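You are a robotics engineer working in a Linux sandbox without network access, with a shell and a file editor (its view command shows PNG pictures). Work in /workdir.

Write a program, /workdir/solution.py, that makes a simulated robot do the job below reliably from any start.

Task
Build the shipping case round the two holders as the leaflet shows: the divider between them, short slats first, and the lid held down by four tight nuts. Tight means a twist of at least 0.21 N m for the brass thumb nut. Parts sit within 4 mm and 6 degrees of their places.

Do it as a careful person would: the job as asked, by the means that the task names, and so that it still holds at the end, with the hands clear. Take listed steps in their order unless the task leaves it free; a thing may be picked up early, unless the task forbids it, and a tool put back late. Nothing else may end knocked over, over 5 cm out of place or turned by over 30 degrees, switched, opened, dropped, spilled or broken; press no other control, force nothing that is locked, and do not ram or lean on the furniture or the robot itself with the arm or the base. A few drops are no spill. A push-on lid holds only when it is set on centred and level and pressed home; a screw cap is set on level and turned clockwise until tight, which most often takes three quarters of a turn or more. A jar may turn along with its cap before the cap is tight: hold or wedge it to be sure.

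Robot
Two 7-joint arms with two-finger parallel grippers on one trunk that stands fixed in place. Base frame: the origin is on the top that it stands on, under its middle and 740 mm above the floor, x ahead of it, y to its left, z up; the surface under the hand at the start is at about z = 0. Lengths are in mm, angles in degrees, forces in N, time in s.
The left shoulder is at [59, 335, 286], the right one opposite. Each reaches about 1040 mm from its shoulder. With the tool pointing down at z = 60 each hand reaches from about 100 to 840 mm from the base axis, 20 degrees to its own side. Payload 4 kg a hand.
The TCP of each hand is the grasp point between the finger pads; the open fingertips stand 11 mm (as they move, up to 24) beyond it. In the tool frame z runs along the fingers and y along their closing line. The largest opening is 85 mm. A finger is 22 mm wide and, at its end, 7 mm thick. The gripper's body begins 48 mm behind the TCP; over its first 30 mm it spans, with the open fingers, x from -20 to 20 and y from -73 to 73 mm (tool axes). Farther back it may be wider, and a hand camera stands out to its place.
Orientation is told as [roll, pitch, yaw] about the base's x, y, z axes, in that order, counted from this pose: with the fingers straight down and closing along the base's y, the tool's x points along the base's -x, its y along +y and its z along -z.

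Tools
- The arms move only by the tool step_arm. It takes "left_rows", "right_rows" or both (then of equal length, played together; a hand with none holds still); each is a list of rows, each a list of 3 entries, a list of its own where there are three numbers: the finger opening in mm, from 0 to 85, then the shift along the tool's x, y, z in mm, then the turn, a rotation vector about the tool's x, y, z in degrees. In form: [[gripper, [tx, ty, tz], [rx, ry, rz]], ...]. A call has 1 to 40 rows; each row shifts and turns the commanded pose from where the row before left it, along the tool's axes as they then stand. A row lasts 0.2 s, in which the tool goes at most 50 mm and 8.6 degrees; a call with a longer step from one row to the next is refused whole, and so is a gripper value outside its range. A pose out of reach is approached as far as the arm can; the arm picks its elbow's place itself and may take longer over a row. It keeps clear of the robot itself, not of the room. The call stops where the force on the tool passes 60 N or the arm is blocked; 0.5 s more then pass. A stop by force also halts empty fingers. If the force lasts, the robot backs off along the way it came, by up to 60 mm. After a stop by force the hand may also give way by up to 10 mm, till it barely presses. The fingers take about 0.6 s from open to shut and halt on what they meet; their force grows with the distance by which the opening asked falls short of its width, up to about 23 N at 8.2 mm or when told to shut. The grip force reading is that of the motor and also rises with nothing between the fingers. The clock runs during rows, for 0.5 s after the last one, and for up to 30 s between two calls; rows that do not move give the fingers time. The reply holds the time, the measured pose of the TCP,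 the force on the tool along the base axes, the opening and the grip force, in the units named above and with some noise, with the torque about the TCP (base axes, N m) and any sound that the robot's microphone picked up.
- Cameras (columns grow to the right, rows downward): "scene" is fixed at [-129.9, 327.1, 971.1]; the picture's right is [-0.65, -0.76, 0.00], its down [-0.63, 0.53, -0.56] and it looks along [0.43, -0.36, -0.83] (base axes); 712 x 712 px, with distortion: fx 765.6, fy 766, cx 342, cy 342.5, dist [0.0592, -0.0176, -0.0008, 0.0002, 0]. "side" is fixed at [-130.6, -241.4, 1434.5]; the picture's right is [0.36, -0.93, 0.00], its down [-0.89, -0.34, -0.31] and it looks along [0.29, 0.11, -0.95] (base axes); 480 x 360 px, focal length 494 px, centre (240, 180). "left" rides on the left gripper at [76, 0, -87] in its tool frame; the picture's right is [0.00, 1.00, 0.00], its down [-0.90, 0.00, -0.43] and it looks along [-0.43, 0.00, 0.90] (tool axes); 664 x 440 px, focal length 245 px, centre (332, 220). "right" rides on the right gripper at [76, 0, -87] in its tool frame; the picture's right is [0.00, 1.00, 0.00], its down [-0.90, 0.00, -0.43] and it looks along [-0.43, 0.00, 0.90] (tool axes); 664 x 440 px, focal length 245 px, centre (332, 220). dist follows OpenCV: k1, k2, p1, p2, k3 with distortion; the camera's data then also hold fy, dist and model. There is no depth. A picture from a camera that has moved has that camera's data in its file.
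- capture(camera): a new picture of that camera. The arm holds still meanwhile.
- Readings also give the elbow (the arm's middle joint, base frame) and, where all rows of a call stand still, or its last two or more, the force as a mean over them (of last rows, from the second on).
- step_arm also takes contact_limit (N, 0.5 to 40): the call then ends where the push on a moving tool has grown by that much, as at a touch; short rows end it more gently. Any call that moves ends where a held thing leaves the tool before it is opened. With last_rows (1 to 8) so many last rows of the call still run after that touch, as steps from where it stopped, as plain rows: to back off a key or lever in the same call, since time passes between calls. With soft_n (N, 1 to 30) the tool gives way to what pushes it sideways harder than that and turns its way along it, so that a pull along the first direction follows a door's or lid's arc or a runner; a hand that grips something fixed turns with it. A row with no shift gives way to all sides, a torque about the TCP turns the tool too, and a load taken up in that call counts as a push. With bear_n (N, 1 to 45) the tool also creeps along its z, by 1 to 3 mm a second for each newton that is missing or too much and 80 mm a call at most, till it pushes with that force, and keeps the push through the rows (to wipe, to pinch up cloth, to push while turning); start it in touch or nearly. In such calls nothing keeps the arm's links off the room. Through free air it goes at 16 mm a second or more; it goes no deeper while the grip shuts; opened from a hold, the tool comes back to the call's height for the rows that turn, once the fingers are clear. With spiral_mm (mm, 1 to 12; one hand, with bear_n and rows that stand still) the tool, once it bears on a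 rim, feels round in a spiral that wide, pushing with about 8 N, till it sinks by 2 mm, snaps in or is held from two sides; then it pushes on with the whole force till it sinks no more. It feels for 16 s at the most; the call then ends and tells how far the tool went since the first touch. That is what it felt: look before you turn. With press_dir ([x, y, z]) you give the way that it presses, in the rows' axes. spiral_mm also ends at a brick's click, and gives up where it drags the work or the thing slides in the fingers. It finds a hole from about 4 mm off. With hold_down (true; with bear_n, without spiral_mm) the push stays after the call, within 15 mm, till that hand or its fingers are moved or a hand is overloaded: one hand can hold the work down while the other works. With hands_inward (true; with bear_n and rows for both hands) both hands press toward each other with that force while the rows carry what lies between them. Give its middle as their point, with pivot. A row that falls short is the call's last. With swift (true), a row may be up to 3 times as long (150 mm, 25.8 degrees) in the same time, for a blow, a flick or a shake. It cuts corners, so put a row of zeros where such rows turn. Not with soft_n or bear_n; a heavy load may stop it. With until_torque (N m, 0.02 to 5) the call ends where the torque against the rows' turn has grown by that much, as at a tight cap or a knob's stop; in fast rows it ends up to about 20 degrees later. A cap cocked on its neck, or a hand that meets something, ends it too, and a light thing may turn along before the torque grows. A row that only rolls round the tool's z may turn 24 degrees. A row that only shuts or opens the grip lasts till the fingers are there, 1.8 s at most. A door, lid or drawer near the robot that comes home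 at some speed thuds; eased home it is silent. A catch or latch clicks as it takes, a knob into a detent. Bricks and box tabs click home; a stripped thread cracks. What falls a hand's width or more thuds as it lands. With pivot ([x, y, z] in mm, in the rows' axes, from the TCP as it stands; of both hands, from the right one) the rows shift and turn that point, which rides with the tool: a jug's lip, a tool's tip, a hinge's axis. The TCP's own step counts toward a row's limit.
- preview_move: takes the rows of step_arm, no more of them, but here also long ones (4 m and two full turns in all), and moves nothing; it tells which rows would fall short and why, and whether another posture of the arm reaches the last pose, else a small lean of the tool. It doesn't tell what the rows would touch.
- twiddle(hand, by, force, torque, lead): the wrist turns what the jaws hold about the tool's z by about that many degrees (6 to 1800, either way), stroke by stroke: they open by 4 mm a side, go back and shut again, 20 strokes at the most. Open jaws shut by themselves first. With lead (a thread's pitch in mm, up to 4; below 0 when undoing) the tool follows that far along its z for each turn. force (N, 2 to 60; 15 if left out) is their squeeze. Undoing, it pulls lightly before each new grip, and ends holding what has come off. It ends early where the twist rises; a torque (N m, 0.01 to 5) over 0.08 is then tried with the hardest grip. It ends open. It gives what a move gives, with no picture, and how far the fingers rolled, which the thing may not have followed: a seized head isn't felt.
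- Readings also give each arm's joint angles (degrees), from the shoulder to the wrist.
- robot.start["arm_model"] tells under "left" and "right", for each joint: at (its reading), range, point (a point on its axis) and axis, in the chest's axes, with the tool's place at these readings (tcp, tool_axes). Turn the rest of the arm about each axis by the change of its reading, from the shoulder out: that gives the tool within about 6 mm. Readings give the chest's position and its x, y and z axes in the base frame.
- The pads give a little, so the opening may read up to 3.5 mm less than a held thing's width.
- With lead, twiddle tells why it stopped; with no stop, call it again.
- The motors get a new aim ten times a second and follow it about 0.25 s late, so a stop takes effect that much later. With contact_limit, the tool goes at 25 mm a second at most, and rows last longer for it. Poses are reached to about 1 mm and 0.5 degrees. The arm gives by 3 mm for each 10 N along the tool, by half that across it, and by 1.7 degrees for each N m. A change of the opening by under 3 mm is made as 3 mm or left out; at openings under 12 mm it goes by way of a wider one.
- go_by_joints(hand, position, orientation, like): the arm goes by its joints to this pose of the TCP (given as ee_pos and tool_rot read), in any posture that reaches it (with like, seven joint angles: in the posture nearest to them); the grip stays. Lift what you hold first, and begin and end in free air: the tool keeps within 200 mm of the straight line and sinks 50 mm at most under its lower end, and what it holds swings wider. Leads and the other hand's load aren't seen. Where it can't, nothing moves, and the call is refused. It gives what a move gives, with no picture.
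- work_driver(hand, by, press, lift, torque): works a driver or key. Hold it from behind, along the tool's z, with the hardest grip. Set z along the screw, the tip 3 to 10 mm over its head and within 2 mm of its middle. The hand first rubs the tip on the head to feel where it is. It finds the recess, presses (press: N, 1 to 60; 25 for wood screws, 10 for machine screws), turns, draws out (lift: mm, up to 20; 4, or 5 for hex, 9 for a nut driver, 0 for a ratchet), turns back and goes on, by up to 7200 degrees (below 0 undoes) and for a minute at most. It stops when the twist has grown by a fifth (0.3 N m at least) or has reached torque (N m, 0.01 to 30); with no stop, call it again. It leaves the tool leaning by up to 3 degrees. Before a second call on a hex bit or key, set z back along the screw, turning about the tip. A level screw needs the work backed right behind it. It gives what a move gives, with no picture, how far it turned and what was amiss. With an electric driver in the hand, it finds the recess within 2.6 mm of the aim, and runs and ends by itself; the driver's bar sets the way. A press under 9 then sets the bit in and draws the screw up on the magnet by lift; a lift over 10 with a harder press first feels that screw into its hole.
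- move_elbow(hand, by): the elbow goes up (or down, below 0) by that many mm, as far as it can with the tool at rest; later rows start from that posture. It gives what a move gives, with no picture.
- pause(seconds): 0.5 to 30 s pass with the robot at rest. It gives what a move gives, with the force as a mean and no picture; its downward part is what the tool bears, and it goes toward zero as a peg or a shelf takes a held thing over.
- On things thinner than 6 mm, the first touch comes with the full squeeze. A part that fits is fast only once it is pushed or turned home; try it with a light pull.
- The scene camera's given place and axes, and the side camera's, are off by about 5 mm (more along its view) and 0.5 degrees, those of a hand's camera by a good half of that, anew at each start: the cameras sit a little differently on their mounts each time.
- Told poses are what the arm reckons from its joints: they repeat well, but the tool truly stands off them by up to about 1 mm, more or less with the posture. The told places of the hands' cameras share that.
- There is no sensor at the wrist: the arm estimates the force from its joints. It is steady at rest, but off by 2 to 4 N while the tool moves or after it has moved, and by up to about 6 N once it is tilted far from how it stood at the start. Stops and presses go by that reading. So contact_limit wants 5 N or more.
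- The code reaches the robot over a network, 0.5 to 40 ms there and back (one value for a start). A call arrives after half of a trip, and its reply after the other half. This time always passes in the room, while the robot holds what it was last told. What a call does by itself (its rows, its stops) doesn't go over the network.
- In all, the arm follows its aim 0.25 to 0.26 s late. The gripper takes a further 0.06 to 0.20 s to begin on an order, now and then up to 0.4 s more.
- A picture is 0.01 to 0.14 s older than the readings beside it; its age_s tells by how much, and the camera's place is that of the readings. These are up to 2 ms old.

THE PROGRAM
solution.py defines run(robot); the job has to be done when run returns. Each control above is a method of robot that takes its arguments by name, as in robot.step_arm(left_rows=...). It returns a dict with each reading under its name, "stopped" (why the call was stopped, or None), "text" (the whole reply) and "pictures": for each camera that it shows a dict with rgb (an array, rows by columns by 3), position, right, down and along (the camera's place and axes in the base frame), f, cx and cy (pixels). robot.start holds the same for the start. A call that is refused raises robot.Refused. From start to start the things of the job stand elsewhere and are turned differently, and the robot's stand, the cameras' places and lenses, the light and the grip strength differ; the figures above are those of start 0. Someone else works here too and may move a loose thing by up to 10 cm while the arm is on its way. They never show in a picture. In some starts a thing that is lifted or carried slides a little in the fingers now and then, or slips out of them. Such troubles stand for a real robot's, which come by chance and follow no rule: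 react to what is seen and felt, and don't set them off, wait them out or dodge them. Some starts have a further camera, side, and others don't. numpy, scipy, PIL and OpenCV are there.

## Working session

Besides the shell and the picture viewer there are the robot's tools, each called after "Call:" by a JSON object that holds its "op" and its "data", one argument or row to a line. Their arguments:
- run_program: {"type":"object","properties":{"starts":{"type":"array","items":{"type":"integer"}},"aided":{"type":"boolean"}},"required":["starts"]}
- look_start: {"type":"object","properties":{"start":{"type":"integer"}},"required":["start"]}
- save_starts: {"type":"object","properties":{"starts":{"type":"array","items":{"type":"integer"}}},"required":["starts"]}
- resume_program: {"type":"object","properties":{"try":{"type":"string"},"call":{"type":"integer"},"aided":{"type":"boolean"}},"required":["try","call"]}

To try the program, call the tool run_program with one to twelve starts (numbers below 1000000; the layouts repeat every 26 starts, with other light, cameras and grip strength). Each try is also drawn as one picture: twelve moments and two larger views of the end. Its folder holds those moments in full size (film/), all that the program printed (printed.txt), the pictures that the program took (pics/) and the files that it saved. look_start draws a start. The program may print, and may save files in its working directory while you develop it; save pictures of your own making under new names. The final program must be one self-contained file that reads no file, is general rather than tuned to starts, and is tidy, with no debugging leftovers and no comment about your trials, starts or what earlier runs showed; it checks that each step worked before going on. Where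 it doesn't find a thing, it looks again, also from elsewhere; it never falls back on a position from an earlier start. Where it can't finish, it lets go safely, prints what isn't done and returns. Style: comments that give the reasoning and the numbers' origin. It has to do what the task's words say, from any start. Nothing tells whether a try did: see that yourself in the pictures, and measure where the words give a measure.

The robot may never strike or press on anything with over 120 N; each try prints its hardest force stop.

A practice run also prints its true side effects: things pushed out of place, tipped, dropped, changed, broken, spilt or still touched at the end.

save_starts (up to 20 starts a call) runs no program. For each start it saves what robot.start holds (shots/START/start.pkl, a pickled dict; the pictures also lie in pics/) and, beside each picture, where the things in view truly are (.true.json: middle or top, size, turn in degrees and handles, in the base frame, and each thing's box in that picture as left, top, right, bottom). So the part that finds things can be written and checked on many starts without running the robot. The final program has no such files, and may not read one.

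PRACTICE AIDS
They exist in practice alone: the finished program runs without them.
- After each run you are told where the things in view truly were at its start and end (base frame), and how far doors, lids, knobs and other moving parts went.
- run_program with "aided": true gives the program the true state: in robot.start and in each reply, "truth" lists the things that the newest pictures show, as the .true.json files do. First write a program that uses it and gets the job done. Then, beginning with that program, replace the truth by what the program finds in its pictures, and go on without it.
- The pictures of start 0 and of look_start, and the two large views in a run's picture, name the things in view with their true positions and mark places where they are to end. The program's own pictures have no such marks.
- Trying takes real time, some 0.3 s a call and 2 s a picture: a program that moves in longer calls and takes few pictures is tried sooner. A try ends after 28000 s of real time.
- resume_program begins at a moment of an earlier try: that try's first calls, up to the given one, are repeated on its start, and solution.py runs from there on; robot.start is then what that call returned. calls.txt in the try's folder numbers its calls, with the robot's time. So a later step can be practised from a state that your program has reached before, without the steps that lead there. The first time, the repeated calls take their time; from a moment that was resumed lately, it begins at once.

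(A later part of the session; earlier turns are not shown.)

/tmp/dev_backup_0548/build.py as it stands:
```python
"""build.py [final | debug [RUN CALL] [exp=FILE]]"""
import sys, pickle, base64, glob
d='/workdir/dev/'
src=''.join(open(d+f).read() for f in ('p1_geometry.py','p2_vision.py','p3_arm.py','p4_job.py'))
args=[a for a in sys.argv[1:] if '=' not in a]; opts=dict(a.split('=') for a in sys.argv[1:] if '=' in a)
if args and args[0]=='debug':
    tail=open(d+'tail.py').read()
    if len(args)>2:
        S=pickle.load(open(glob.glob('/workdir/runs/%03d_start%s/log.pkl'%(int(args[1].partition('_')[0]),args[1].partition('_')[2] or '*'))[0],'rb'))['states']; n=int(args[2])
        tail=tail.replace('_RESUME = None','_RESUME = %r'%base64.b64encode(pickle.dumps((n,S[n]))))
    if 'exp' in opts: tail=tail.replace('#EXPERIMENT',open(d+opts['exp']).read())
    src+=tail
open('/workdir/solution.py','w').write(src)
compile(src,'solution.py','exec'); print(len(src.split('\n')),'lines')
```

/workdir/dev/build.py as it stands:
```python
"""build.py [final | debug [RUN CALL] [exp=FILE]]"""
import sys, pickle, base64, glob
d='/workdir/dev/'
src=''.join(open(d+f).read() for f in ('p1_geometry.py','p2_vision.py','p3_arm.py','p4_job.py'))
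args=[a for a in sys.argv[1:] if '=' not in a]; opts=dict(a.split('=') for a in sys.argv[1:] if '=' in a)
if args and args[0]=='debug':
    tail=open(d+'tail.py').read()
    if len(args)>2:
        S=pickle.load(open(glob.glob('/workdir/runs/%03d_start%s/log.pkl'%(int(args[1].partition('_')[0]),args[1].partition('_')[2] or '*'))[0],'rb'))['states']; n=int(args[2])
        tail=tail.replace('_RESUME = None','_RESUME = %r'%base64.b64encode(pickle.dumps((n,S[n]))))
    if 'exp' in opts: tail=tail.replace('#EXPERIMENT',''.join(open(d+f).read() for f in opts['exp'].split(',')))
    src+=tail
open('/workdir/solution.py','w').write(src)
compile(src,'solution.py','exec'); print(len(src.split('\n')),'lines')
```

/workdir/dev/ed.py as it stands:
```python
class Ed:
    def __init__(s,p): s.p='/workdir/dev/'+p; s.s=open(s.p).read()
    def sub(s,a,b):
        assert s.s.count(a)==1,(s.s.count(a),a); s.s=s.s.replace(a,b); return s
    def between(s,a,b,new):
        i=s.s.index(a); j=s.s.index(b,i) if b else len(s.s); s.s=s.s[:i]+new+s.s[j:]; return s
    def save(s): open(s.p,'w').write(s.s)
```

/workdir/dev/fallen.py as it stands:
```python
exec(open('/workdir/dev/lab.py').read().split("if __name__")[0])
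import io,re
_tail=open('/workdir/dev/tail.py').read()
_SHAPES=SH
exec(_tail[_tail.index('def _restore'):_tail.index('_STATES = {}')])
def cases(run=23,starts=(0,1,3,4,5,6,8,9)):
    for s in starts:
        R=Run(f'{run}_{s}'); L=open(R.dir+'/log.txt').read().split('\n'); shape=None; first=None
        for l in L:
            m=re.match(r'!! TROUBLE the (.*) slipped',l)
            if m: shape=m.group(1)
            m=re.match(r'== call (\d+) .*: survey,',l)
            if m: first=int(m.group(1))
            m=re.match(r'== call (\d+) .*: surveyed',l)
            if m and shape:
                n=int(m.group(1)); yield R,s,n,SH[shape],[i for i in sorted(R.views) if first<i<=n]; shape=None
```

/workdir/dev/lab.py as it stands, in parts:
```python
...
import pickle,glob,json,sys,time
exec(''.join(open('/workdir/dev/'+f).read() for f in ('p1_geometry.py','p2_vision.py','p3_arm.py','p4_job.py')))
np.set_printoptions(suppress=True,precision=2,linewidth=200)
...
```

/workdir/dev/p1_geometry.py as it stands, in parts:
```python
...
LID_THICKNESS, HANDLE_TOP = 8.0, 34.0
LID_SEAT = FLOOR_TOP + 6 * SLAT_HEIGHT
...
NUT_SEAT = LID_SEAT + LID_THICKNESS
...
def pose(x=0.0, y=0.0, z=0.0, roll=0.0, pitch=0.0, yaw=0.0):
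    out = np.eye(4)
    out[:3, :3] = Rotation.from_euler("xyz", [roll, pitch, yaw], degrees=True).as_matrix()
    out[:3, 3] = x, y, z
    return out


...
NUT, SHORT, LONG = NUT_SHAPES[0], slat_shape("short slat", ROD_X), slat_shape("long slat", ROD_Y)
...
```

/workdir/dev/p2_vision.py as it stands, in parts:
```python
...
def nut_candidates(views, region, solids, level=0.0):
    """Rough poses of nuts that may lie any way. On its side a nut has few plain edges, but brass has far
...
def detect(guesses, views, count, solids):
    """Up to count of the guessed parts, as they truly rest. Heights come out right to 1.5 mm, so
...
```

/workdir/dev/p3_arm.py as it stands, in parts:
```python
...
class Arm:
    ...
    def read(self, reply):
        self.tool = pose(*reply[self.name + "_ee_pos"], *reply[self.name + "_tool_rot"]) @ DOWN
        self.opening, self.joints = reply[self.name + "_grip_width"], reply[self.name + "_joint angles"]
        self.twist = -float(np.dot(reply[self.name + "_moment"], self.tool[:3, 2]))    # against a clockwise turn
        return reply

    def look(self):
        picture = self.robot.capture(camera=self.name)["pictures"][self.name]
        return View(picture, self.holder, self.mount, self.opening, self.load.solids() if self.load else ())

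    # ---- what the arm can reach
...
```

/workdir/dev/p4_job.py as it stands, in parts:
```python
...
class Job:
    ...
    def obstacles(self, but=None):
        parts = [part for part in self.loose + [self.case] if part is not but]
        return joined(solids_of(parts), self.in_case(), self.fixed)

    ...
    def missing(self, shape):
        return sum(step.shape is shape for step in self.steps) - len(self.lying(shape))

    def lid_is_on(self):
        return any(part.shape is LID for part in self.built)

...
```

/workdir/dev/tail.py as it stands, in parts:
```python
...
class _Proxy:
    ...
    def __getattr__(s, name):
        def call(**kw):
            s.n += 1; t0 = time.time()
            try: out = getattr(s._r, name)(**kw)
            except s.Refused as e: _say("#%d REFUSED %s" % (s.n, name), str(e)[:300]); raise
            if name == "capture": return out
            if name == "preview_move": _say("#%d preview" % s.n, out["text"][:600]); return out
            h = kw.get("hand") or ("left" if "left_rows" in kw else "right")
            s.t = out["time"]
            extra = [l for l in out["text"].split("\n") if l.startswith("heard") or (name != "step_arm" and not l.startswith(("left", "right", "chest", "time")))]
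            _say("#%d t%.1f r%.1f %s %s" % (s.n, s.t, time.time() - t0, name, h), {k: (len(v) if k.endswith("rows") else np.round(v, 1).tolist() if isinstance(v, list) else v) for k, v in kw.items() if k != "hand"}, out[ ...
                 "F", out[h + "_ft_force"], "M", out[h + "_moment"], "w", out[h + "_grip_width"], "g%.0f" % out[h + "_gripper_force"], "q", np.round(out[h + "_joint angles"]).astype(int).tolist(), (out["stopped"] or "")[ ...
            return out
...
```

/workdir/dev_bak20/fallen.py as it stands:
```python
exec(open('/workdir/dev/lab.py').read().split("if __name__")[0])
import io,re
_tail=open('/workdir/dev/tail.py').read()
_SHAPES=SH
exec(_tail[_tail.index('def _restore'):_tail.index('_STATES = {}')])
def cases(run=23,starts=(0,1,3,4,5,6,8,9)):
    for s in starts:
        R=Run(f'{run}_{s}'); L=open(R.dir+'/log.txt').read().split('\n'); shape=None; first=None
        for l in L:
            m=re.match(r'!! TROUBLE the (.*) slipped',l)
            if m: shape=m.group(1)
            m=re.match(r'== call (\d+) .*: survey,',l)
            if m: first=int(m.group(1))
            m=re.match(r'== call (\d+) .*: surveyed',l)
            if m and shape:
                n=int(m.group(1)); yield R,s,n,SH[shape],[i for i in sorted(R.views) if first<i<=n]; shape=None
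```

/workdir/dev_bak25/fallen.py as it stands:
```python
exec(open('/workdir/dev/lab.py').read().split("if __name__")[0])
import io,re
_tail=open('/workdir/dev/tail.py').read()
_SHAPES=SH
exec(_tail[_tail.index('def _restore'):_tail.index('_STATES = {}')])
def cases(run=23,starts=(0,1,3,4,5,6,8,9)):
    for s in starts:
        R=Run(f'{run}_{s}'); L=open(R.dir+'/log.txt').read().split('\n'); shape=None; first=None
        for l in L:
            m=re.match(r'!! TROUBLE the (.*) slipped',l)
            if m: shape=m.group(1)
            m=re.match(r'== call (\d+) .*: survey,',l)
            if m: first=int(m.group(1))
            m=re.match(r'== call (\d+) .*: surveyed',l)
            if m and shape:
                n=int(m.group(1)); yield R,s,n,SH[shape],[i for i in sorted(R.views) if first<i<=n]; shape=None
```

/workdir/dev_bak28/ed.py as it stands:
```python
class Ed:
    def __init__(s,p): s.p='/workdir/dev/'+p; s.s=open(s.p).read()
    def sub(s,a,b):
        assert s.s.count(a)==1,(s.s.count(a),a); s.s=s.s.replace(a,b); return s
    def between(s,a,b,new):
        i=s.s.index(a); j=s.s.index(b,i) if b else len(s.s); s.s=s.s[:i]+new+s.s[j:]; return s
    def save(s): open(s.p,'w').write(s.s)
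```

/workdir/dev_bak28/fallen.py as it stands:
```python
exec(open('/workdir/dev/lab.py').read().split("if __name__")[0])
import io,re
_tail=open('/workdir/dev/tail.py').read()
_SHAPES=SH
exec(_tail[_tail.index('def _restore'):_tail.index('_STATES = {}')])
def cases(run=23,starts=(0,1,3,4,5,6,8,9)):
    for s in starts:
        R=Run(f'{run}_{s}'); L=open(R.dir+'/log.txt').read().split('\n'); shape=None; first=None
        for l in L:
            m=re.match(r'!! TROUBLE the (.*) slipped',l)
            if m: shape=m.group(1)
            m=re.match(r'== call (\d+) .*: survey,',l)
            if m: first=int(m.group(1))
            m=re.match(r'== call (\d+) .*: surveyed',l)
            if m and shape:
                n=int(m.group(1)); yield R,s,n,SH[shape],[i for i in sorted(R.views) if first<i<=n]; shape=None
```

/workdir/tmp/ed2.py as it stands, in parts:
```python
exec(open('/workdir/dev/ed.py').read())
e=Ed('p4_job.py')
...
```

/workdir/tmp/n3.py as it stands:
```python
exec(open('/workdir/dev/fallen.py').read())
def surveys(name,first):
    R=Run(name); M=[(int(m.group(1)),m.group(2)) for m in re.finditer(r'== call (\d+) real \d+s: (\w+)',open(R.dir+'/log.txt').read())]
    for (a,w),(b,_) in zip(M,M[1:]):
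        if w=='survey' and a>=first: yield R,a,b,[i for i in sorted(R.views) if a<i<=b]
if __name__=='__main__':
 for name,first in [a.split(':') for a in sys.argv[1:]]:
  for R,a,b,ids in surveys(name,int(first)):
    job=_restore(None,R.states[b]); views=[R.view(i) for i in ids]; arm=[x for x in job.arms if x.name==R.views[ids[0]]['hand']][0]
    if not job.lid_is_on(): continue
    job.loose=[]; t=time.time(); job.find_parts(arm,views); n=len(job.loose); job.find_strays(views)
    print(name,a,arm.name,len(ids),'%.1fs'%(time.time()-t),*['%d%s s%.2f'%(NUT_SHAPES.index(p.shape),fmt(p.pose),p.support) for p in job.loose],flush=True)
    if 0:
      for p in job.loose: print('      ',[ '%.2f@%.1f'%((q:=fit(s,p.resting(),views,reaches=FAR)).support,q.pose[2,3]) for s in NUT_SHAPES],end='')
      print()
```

```bash
cd /workdir && grep -v "^#" runs/035_start39/log.txt | sed 's/-0.0/0/g; s/0\.0/0/g'; cat runs/035_start39/calls.txt | head -20
```

```text
survey [None, None, None, None, None, None] [0.1, 0.1, -0.1, 0.1, 0, 0] [0, 0, 0, 0.1, 0, 0] [-0.1, 0, 0.1, 0, 0, 0] [0, 0.2, 0.1, 0, 0, 0] [0, 0.2, 0.1, 0, 0, 0] [0, 0.1, 0.1, 0, 0, 0] 0.138 ['position', 'right', 'down', 'along', 'f', 'cx', 'cy', 'age_s', 'rgb'] ['stopped', 'text', 'taken', 'pictures']
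survey [None, None, None, None, None, None] [0.4, 0.3, -0.6, 0.1, -0.1, -0.1] [0.2, -0.1, -0.5, 0, -0.1, -0.1] [0.1, -0.2, -0.2, 0, 0, -0.1] [0.1, 0, -0.1, 0, 0, 0] [0, 0, 0, 0, 0, 0] [0, -0.1, 0.1, 0, 0, 0] 0.129 ['position', 'right', 'down', 'along', 'f', 'cx', 'cy', 'age_s', 'rgb'] ['stopped', 'text', 'taken', 'pictures']
survey [None, None, None, None, None, None] [-0.4, 0.6, 0, 0.2, 0.2, 0] [-0.6, 0.6, 0, 0.1, 0.1, 0] [-0.7, 0.2, -0.1, 0.1, 0.1, 0] [-0.6, 0.1, 0, 0, 0, 0] [-0.5, 0, 0, 0, 0, 0] [0, 0, -0.1, 0, 0, 0] 0.111 ['position', 'right', 'down', 'along', 'f', 'cx', 'cy', 'age_s', 'rgb'] ['stopped', 'text', 'taken', 'pictures']
survey [None, None, None, None, None, None] [0.2, 0.2, 0, 0.2, 0, 0.1] [0.1, 0.2, 0, 0.1, 0, 0.1] [0, -0.1, 0, 0, 0, 0] [0, -0.2, 0, 0, 0, 0] [0, 0, 0, 0, 0, 0] [0, 0.1, 0, 0, 0, 0] 0.13 ['position', 'right', 'down', 'along', 'f', 'cx', 'cy', 'age_s', 'rgb'] ['stopped', 'text', 'taken', 'pictures']
up [None, None, None, None, None, None] [-0.2, 0.2, -0.3, 0.2, 0.1, 0] [-0.2, 0, -0.3, 0.1, 0, 0] [0, -0.1, -0.4, 0.1, 0, 0] [0.1, -0.1, -0.3, 0, 0, 0] [0.1, -0.1, -0.2, 0, 0, 0] [0, 0, -0.1, 0, 0, 0] 0.134 ['position', 'right', 'down', 'along', 'f', 'cx', 'cy', 'age_s', 'rgb'] ['stopped', 'text', 'taken', 'pictures']
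down [None, None, None, None, None, None] [-0.3, 0.4, 0.5, 0.1, 0, 0] [-0.3, 0.1, 0.3, -0.1, 0, 0] [-0.2, 0.1, 0.3, -0.1, 0, 0] [-0.1, 0.1, 0.3, 0, 0, 0] [-0.1, 0, 0.2, 0, 0, 0] [0, 0, 0.1, 0, 0, 0] 0.125 ['position', 'right', 'down', 'along', 'f', 'cx', 'cy', 'age_s', 'rgb'] ['stopped', 'text', 'taken', 'pictures']
feel [None, None, None, None, None, None] [0.3, 0.6, -0.1, 0.1, 0.1, 0] [0.1, 0.1, -0.1, 0, 0, 0] [0.1, 0.1, -0.2, 0, 0, 0] [0.1, -0.1, -0.2, 0, 0, 0] [0.1, 0, -0.2, 0, 0, 0] [0, 0, -0.1, 0, 0, 0] 0.109 ['position', 'right', 'down', 'along', 'f', 'cx', 'cy', 'age_s', 'rgb'] ['stopped', 'text', 'taken', 'pictures']
roll [None, None, None, None, None, None] [0.2, 1.3, -0.3, 0.1, -0.2, 0.3] [0.4, 0.6, -0.4, 0.2, -0.3, 0.3] [0.5, 0.7, -0.4, 0.1, -0.2, 0.2] [0.4, 0.5, -0.3, 0, -0.1, 0.1] [-0.3, -0.2, 0.1, 0, 0, 0.1] [-0.1, 0, 0, 0, 0, 0] 0.109 ['position', 'right', 'down', 'along', 'f', 'cx', 'cy', 'age_s', 'rgb'] ['stopped', 'text', 'taken', 'pictures']
== call 8 real 48s: end
1 2.8 s step_arm
2 2.8 s capture
3 2.9 s capture
4 3.0 s capture
5 3.1 s capture
6 3.4 s capture
7 3.8 s capture
8 6.1 s step_arm
9 6.2 s capture
10 6.3 s capture
11 6.4 s capture
12 6.5 s capture
13 6.7 s capture
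14 7.2 s capture
15 10.5 s step_arm
16 10.5 s capture
17 10.7 s capture
18 10.8 s capture
19 10.9 s capture
20 11.1 s capture
```

```bash
cd /workdir && cat > tmp/e1.py <<'E'
exec(open('/workdir/dev/ed.py').read())
e=Ed('p3_arm.py')
e.sub('''    def look(self):
        picture =''','''    def look(self):
        """A picture is up to 0.14 s older than the camera's told place, so the arm is left to settle first."""
        self.read(self.robot.pause(seconds=0.5))
        picture =''').save()
Ed('tail.py').sub('if name == "capture": return out','if name in ("capture", "pause"): return out').save()
E
python3 tmp/e1.py; cat > tmp/s1.py <<'E'
import re,glob
for f in sorted(glob.glob('runs/0*_start*/log.txt')):
    L=open(f).read().split('\n')
    for i,l in enumerate(L):
        if 'slipped out' in l and not any('~~ dropping' in x for x in L[max(0,i-4):i]):
            calls=[x for x in L[:i] if x.startswith('#')]
            m=re.match(r"#(\d+) t([\d.]+) \S+ step_arm (\w+) (\{.*?\}) (\[.*?\])",calls[-1])
            p=re.match(r"#(\d+) t([\d.]+) \S+ \w+ (\w+) (\{.*?\}) (\[.*?\])",calls[-2])
            print(f.split('/')[1],l[15:].split(' slipped')[0],m.group(4),p.group(5),'->',m.group(5),calls[-1].split('] ')[-1][:60])
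E
python3 tmp/s1.py
```

```text
017_start3 short slat {'right_rows': 11} [175.0, -331.2, 231.2] -> [176.1, -358.2, 252.8] stopped in row 3 (right hand): the held thing left the tool;
017_start3 le(f"the {name} {'right_rows': 11} [175.0, -331.2, 231.2] -> [176.1, -358.2, 252.8] stopped in row 3 (right hand): the held thing left the tool;
017_start3 ble: the short slat {'right_rows': 11} [175.0, -331.2, 231.2] -> [176.1, -358.2, 252.8] stopped in row 3 (right hand): the held thing left the tool;
020_start7 short slat {'right_rows': 7} [246.9, -399.2, 30.9] -> [246.7, -400.1, 247.2] stopped in row 7 (right hand): the held thing left the tool;
021_start2 divider {'left_rows': 6} [455.4, 351.3, 143.3] -> [455.5, 351.8, 287.0] stopped in row 5 (left hand): the held thing left the tool; 
022_start28 holder {'right_rows': 4} [425.7, -179.1, 336.6] -> [456.1, -79.4, 335.6] stopped in row 4 (right hand): the held thing left the tool;
022_start28 long slat {'left_rows': 14} [296.7, 188.2, 246.3] -> [367.1, 224.7, 250.2] stopped in row 6 (left hand): the held thing left the tool; 
022_start28 short slat {'right_rows': 7} [203.5, -49.4, 29.8] -> [203.8, -50.3, 150.3] stopped in row 5 (right hand): the held thing left the tool;
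022_start7 holder {'right_rows': 6} [410.7, -305.8, 336.2] -> [411.0, -306.1, 338.0] stopped in row 1 (right hand): the held thing left the tool;
022_start7 long slat {'left_rows': 7} [272.6, 226.4, 29.9] -> [272.5, 226.5, 217.6] stopped in row 6 (left hand): the held thing left the tool; 
022_start7 short slat {'right_rows': 7} [233.4, -231.2, 29.9] -> [232.3, -231.5, 188.6] stopped in row 6 (right hand): the held thing left the tool;
025_start17 long slat {'left_rows': 18} [305.9, 471.7, 247.0] -> [382.5, 389.8, 265.4] stopped in row 7 (left hand): the held thing left the tool; 
025_start2 long slat {'left_rows': 7} [267.7, 288.8, 27.9] -> [267.8, 289.2, 168.3] stopped in row 5 (left hand): the held thing left the tool; 
025_start2 short slat {'right_rows': 7} [269.0, -373.4, 28.7] -> [268.8, -373.3, 140.7] stopped in row 4 (right hand): the held thing left the tool;
025_start2 long slat {'left_rows': 25} [259.0, 549.5, 245.0] -> [465.4, 474.7, 263.3] stopped in row 10 (left hand): the held thing left the tool;
025_start2 lid {'right_rows': 7} [200.0, 104.2, 36.3] -> [199.1, 104.4, 255.2] stopped in row 7 (right hand): the held thing left the tool;
025_start20 short slat {'right_rows': 7} [362.9, -400.2, 28.9] -> [363.3, -401.0, 141.2] stopped in row 4 (right hand): the held thing left the tool;
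025_start22 nut {'right_rows': 7} [428.0, -452.2, 27.5] -> [428.3, -452.3, 245.1] stopped in row 7 (right hand): the held thing left the tool;
025_start22 nut {'left_rows': 7} [434.5, 498.1, 27.0] -> [434.5, 497.8, 119.0] stopped in row 4 (left hand): the held thing left the tool; 
025_start22 nut {'left_rows': 7} [435.3, 497.2, 27.8] -> [435.8, 497.6, 129.4] stopped in row 4 (left hand): the held thing left the tool; 
025_start7 short slat {'right_rows': 7} [205.6, -290.6, 29.3] -> [205.9, -290.3, 141.4] stopped in row 4 (right hand): the held thing left the tool;
025_start7 nut {'right_rows': 7} [403.4, -381.1, 27.9] -> [403.3, -380.2, 149.1] stopped in row 5 (right hand): the held thing left the tool;
028_start22 short slat {'right_rows': 7} [260.7, -155.7, 29.9] -> [261.1, -156.2, 132.2] stopped in row 4 (right hand): the held thing left the tool;
028_start22 short slat {'right_rows': 7} [243.7, -209.4, 29.4] -> [244.1, -209.3, 179.3] stopped in row 5 (right hand): the held thing left the tool;
028_start25 short slat {'right_rows': 15} [291.0, -451.9, 247.3] -> [441.7, -331.1, 252.0] stopped in row 9 (right hand): the held thing left the tool;
028_start25 nut {'left_rows': 9} [591.6, 219.7, 243.2] -> [514.0, 61.6, 251.0] stopped in row 5 (left hand): the held thing left the tool; 
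029_start39 long slat {'left_rows': 7} [295.8, 331.9, 29.2] -> [296.3, 332.2, 131.0] stopped in row 4 (left hand): the held thing left the tool; 
029_start41 long slat {'left_rows': 7} [305.9, 277.7, 28.8] -> [305.5, 277.5, 130.9] stopped in row 4 (left hand): the held thing left the tool; 
029_start41 nut {'right_rows': 34} [402.8, -503.4, 27.0] -> [402.8, -429.1, 67.0] stopped in row 16 (right hand): the held thing left the tool
029_start41 nut {'left_rows': 14} [404.7, 117.2, 244.1] -> [414.2, 50.7, 248.2] stopped in row 5 (left hand): the held thing left the tool; 
029_start41 nut {'right_rows': 14} [409.8, -420.9, 29.9] -> [410.1, -421.6, 79.1] stopped in row 5 (right hand): the held thing left the tool;
029_start43 holder {'right_rows': 7} [410.0, -119.1, 140.0] -> [410.4, -119.1, 289.9] stopped in row 5 (right hand): the held thing left the tool;
029_start44 short slat {'right_rows': 7} [247.6, -285.6, 28.4] -> [247.5, -285.4, 140.4] stopped in row 4 (right hand): the held thing left the tool;
029_start44 nut {'left_rows': 34} [559.3, 193.7, 27.8] -> [395.0, 121.9, 244.8] stopped in row 34 (left hand): the held thing left the tool;
029_start44 nut {'right_rows': 14} [408.8, -410.4, 22.2] -> [410.2, -409.6, 229.5] stopped in row 14 (right hand): the held thing left the tool
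032_start37 short slat {'right_rows': 4} [297.1, -541.2, 245.8] -> [298.9, -541.7, 164.3] stopped in row 4 (right hand): the held thing left the tool;
033_start31 divider {'left_rows': 6} [478.3, 254.6, 142.9] -> [478.5, 254.6, 300.0] stopped in row 5 (left hand): the held thing left the tool; 
```

```bash
cd /workdir && grep -n -E "~~ dropping|== call.*survey" runs/029_start43/log.txt | tail -12; grep -i -E "side effects" -r runs/029_start43/*.txt | head -2; python3 - <<'E'
exec(open('/workdir/tmp/n3.py').read().split("if __name__")[0])
for R,a,b,ids in surveys('29_43',600): print(a,b,ids)
E
```

```text
822:== call 587 real 1445s: survey, 2 steps left, next nut
872:== call 633 real 1561s: survey, 1 steps left, next nut
890:== call 657 real 1605s: survey, 1 steps left, next nut
906:== call 681 real 1654s: survey, 1 steps left, next nut
925:== call 706 real 1709s: survey, 1 steps left, next nut
940:== call 728 real 1756s: survey, 1 steps left, next nut
959:== call 753 real 1806s: survey, 1 steps left, next nut
975:== call 777 real 1865s: survey, 1 steps left, next nut
994:== call 802 real 1916s: survey, 1 steps left, next nut
1010:== call 826 real 1957s: survey, 1 steps left, next nut
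1028:== call 849 real 2003s: survey, 1 steps left, next nut
1044:== call 873 real 2049s: survey, 1 steps left, next nut
633 657 [635, 637, 639, 641, 643, 645, 647, 649, 651, 653, 655, 657]
657 681 [659, 661, 663, 665, 667, 669, 671, 673, 675, 677, 679, 681]
681 706 [684, 686, 688, 690, 692, 694, 696, 698, 700, 702, 704, 706]
706 728 [708, 710, 712, 714, 716, 718, 720, 722, 724, 726, 728]
728 753 [731, 733, 735, 737, 739, 741, 743, 745, 747, 749, 751, 753]
753 777 [755, 757, 759, 761, 763, 765, 767, 769, 771, 773, 775, 777]
777 802 [780, 782, 784, 786, 788, 790, 792, 794, 796, 798, 800, 802]
802 826 [804, 806, 808, 810, 812, 814, 816, 818, 820, 822, 824, 826]
826 849 [829, 831, 833, 835, 837, 839, 841, 843, 845, 847, 849]
849 873 [851, 853, 855, 857, 859, 861, 863, 865, 867, 869, 871, 873]
873 898 [876, 878, 880, 882, 884, 886, 888, 890, 892, 894, 896, 898]
```

```bash
cd /workdir && sed -n 850,905p runs/029_start43/log.txt | grep -v "^#" | cut -c1-200; python3 dev/lab.py 29_43 v 643 645 647 649 651 653 655 657 669
```

```text
   fit444 nut hand [620] (0.5 -0.1 26.3 | 180.0 0.1 -20.0) moved [0.0, 0.1, 0.1, -0.0, 0.0, 0.0] s0.93
   fit445 nut hand [620] (0.5 -0.1 26.3 | 180.0 -0.1 -20.0) moved [0.0, 0.1, 0.1, -0.0, 0.1, 0.0] s0.93
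   fit448 case  [622, 624] (404.1 76.8 -0.5 | -0.2 0.1 0.2) moved [-0.9, -0.4, -0.5, -0.2, 0.1, -0.1] s0.68
   fit449 case  [624] (403.9 77.2 -0.3 | -0.1 0.1 0.2) moved [-0.1, 0.4, 0.2, 0.1, 0.0, 0.0] s0.84
   fit450 nut hand [626] (0.5 0.1 26.3 | 180.0 0.1 -20.0) moved [-0.0, -0.2, 0.1, 0.0, 0.0, -0.0] s0.98
   fit451 nut hand [626] (1.0 0.0 25.8 | 180.0 0.3 -20.0) moved [0.4, -0.3, 0.6, 0.0, -0.3, 0.0] s0.98
   fit454 case  [622, 624, 626] (404.1 76.9 -0.3 | -0.1 0.1 0.1) moved [-0.2, -0.2, -0.3, -0.1, 0.1, -0.0] s0.70
   misfit 0.22 [204.6]
   fit455 nut hand [630] (0.6 0.1 26.2 | 180.0 0.0 -20.0) moved [0.1, -0.0, 0.1, 0.0, 0.0, -0.0] s0.95
   fit456 nut hand [630] (1.2 0.1 25.5 | 180.0 0.5 -20.0) moved [0.7, -0.3, 0.8, 0.0, -0.4, 0.0] s0.98
   misfit 0.49 [191.2]
   fit459 nut  [633] (467.1 181.2 189.7 | -0.1 0.3 0.1) moved [0.8, 0.7, 0.4, 0.0, 0.1, 0.0] s0.83
== call 633 real 1561s: put_in, 1 steps left, next nut
!! TROUBLE no nut can be had
== call 633 real 1561s: survey, 1 steps left, next nut
   case (400.8 75.6 1.1 | 0.0 -0.2 -2.3) s0.50
   detect nut 0.0s
   detect nothing 0.0s
== call 657 real 1605s: put_in, 1 steps left, next nut
!! TROUBLE no nut can be had
== call 657 real 1605s: survey, 1 steps left, next nut
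   case (404.6 72.1 3.1 | -1.5 -0.1 0.1) s0.76
   detect nut 0.0s
   detect nothing 0.0s
```

View /workdir/tmp/a.jpg

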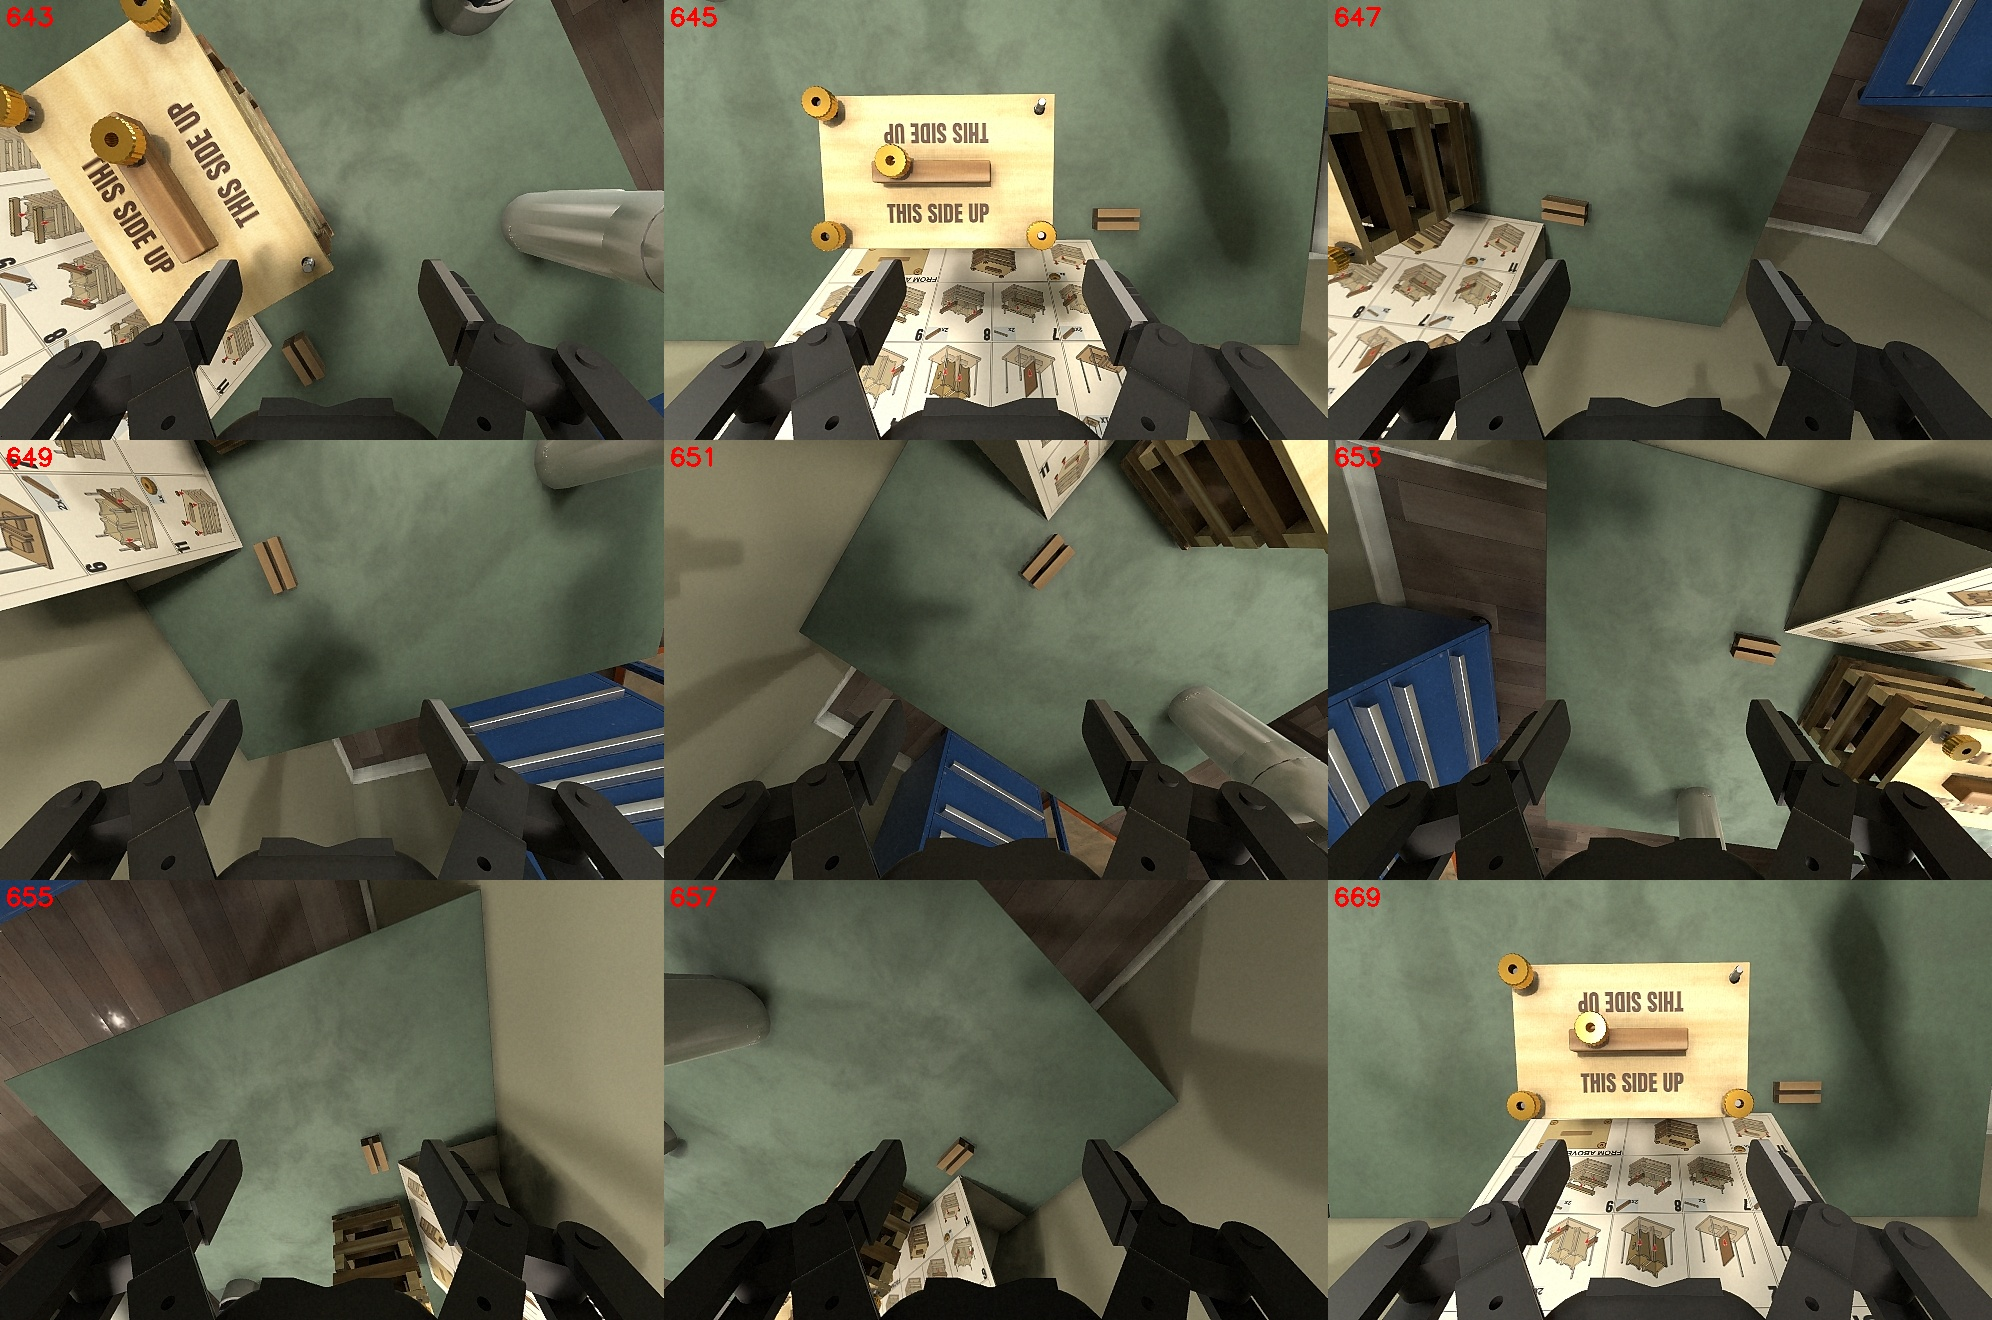

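```bash
cd /workdir && cat > tmp/e1.py <<'E'
exec(open('/workdir/dev/ed.py').read())
e=Ed('p4_job.py')
e.between('''        if self.lid_is_on() and self.missing(NUT) > 0:''','''    def find_in_case''','''        x, y, _ = self.case.pose[:3, 3]
        for level, dx, dy in ((NUT_SEAT, 70, 108), (LID_SEAT + HANDLE_TOP, 14, 54)):      # the lid and its handle
            if self.lid_is_on() and self.missing(NUT) > 0:
                guesses = nut_candidates(views, (x - dx, x + dx, y - dy, y + dy), self.obstacles(), level)
                self.loose += detect(guesses, views, self.missing(NUT), self.obstacles())

''').save()
E
python3 tmp/e1.py; (python3 tmp/n3.py 29_43:587 29_42:590 > tmp/o1 & python3 tmp/n3.py 29_41:700 29_31:600 > tmp/o2; wait; cat tmp/o1 tmp/o2); cat dev/nonuts.py; python3 dev/build.py debug exp=nonuts.py
```

```text
29_43 587 left 12 2.0s 0(473.5 485.0 -1.0 | 0.0 -0.0 -0.0) s0.91 0(399.2 47.6 207.2 | -0.0 -0.0 -0.0) s0.84
29_43 633 left 12 1.3s 0(398.7 47.5 207.3 | -0.0 0.0 -0.0) s0.84
29_43 657 left 12 1.4s
29_43 681 right 12 2.2s 0(398.7 47.5 206.8 | 0.0 -0.0 0.0) s0.80
29_43 706 right 11 2.2s 0(398.8 47.7 206.9 | 0.0 -0.0 -0.0) s0.70
29_43 728 left 12 1.3s 0(398.4 47.2 206.6 | -0.0 0.0 0.0) s0.86
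29_43 753 left 12 1.2s 0(398.9 47.6 206.6 | -0.0 0.0 -0.0) s0.85
29_43 777 right 12 1.9s 0(398.9 47.5 206.8 | 0.1 -0.1 -0.0) s0.80
29_43 802 right 12 2.1s 0(399.0 47.3 207.0 | 0.0 -0.0 0.0) s0.76
29_43 826 left 11 1.4s
29_43 849 left 12 1.7s 0(398.7 47.8 207.4 | -0.0 0.0 0.0) s0.89
29_43 873 right 12 2.4s 0(398.4 47.4 207.0 | -0.0 -0.0 -0.0) s0.71
29_42 601 left 6 2.2s
29_42 613 left 6 1.1s 1(463.7 -213.1 182.0 | 0.0 -0.0 152.0) s0.50
29_42 625 right 6 0.5s
29_42 638 right 5 0.7s
29_42 648 right 6 0.7s
29_42 660 right 6 0.6s
29_42 672 right 6 1.0s
29_41 737 right 12 1.9s 0(400.0 -456.2 -0.2 | 0.0 0.0 -0.0) s0.98
29_41 773 right 12 1.6s
29_41 797 left 6 1.2s
29_41 810 left 6 1.2s
29_41 822 right 11 2.1s
29_41 845 right 12 2.2s
29_41 869 left 6 0.8s 0(600.3 14.6 -0.1 | -0.0 -0.0 0.0) s0.62
29_41 882 left 5 0.8s
29_41 892 right 12 1.8s
29_41 917 right 12 2.0s
29_31 602 left 6 1.1s
29_31 614 right 6 0.9s
29_31 627 right 5 0.9s
29_31 637 left 6 1.5s
29_31 650 left 6 1.6s
29_31 662 right 6 0.9s
29_31 675 right 6 0.9s
29_31 687 left 5 0.9s
29_31 698 left 6 1.0s
29_31 710 right 6 0.7s
def experiment(job):
    job.steps = [s for s in job.steps if s.shape]
    job.run()
1900 lines
```

```bash
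cd /workdir && grep -E "~~ dropping|detect nut|TROUBLE|plan" runs/029_start42/log.txt | tail -32 | cut -c1-220; python3 dev/lab.py 29_42 v 628 630 632 634 636 638
```

```text
   plan 0.1s cost 2.2 right short slat  (181.5 -394.4 0.5 | -0.0 -0.0 5.9) tool (187.7 -393.8 30.2 | -0.0 27.0 5.9) w18 o38 
   plan 0.1s cost 3.2 right short slat  (227.2 -497.8 1.6 | 0.1 -0.2 4.6) tool (233.4 -497.4 31.3 | 0.1 26.8 4.7) w18 o38 
   plan 0.2s cost 1.5 left long slat  (292.4 235.1 -0.1 | -0.0 0.1 179.5) tool (297.0 235.0 29.6 | 0.1 19.9 -0.5) w18 o24 
   plan 0.1s cost 0.9 left long slat  (299.5 270.7 0.2 | -0.1 -0.1 0.2) tool (304.1 270.8 29.9 | -0.1 19.9 0.1) w18 o38 
   plan 0.4s cost 0.6 left lid  (173.3 -87.4 -1.3 | 0.2 0.3 71.1) tool (175.1 -82.7 36.4 | 0.2 20.3 71.1) w18 o38 
   detect nut 0.5s (376.0 -585.7 0.7 | -0.0 -0.0 -0.0)s1.00 (570.6 -492.5 1.0 | -0.0 -0.0 0.0)s0.90
   detect nut 0.7s (508.3 297.6 -0.2 | 0.0 -0.0 0.0)s0.89 (595.7 230.6 0.1 | 0.0 0.0 -0.0)s0.85
   plan 1.1s cost 0.6 right nut  (376.0 -585.7 0.7 | -0.0 -0.0 -0.0) tool (376.0 -585.7 27.2 | 0.0 -0.0 -160.0) w26 o46 
~~ dropping near (376.0 -339.4 77.8 | -0.2 0.2 -160.2)
!! TROUBLE the nut slipped out of the fingers
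   detect nut 1.2s (570.4 -492.6 0.1 | -0.0 0.0 -0.0)s0.83 1(369.9 -320.6 0.2 | -0.0 0.0 107.6)s0.50
   plan 0.8s cost 0.6 right nut  (570.4 -492.6 0.1 | -0.0 0.0 -0.0) tool (570.4 -492.6 26.7 | -0.0 -0.0 -100.0) w26 o46 
   plan 0.9s cost 2.7 left nut  (508.3 297.6 -0.2 | 0.0 -0.0 0.0) tool (508.3 297.6 26.3 | -0.0 0.0 -180.0) w26 o46 
~~ dropping near (400.3 139.6 66.8 | 0.0 -0.2 -180.0)
!! TROUBLE the nut slipped out of the fingers
   detect nut 2.0s (366.8 118.8 0.2 | -0.0 -0.0 0.0)s0.89 (595.3 231.2 -0.6 | 0.0 -0.0 0.0)s0.77
   plan 1.0s cost 2.7 left nut  (366.8 118.8 0.2 | -0.0 -0.0 0.0) tool (366.8 118.8 26.7 | -0.0 0.0 20.0) w26 o46 
   plan 1.5s cost 0.6 left nut  (595.3 231.2 -0.6 | 0.0 -0.0 0.0) tool (595.3 231.2 26.0 | 0.0 -0.0 20.0) w26 o46 
~~ dropping near (449.7 231.1 66.6 | 0.5 -0.3 20.2)
!! TROUBLE the nut slipped out of the fingers
   detect nut 1.0s (448.2 233.0 -0.2 | -0.0 0.0 -0.0)s0.81
   plan 0.8s cost 0.6 left nut  (448.2 233.0 -0.2 | -0.0 0.0 -0.0) tool (448.2 233.0 26.3 | 0.0 0.0 80.0) w26 o46 
!! TROUBLE no nut can be had
   detect nut 0.9s
!! TROUBLE no nut can be had
   detect nut 0.0s
   detect nut 0.0s
!! TROUBLE no nut can be had
!! TROUBLE the case wasn't found
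!! TROUBLE the case wasn't found
!! TROUBLE the case wasn't found
!! TROUBLE the case wasn't found
```

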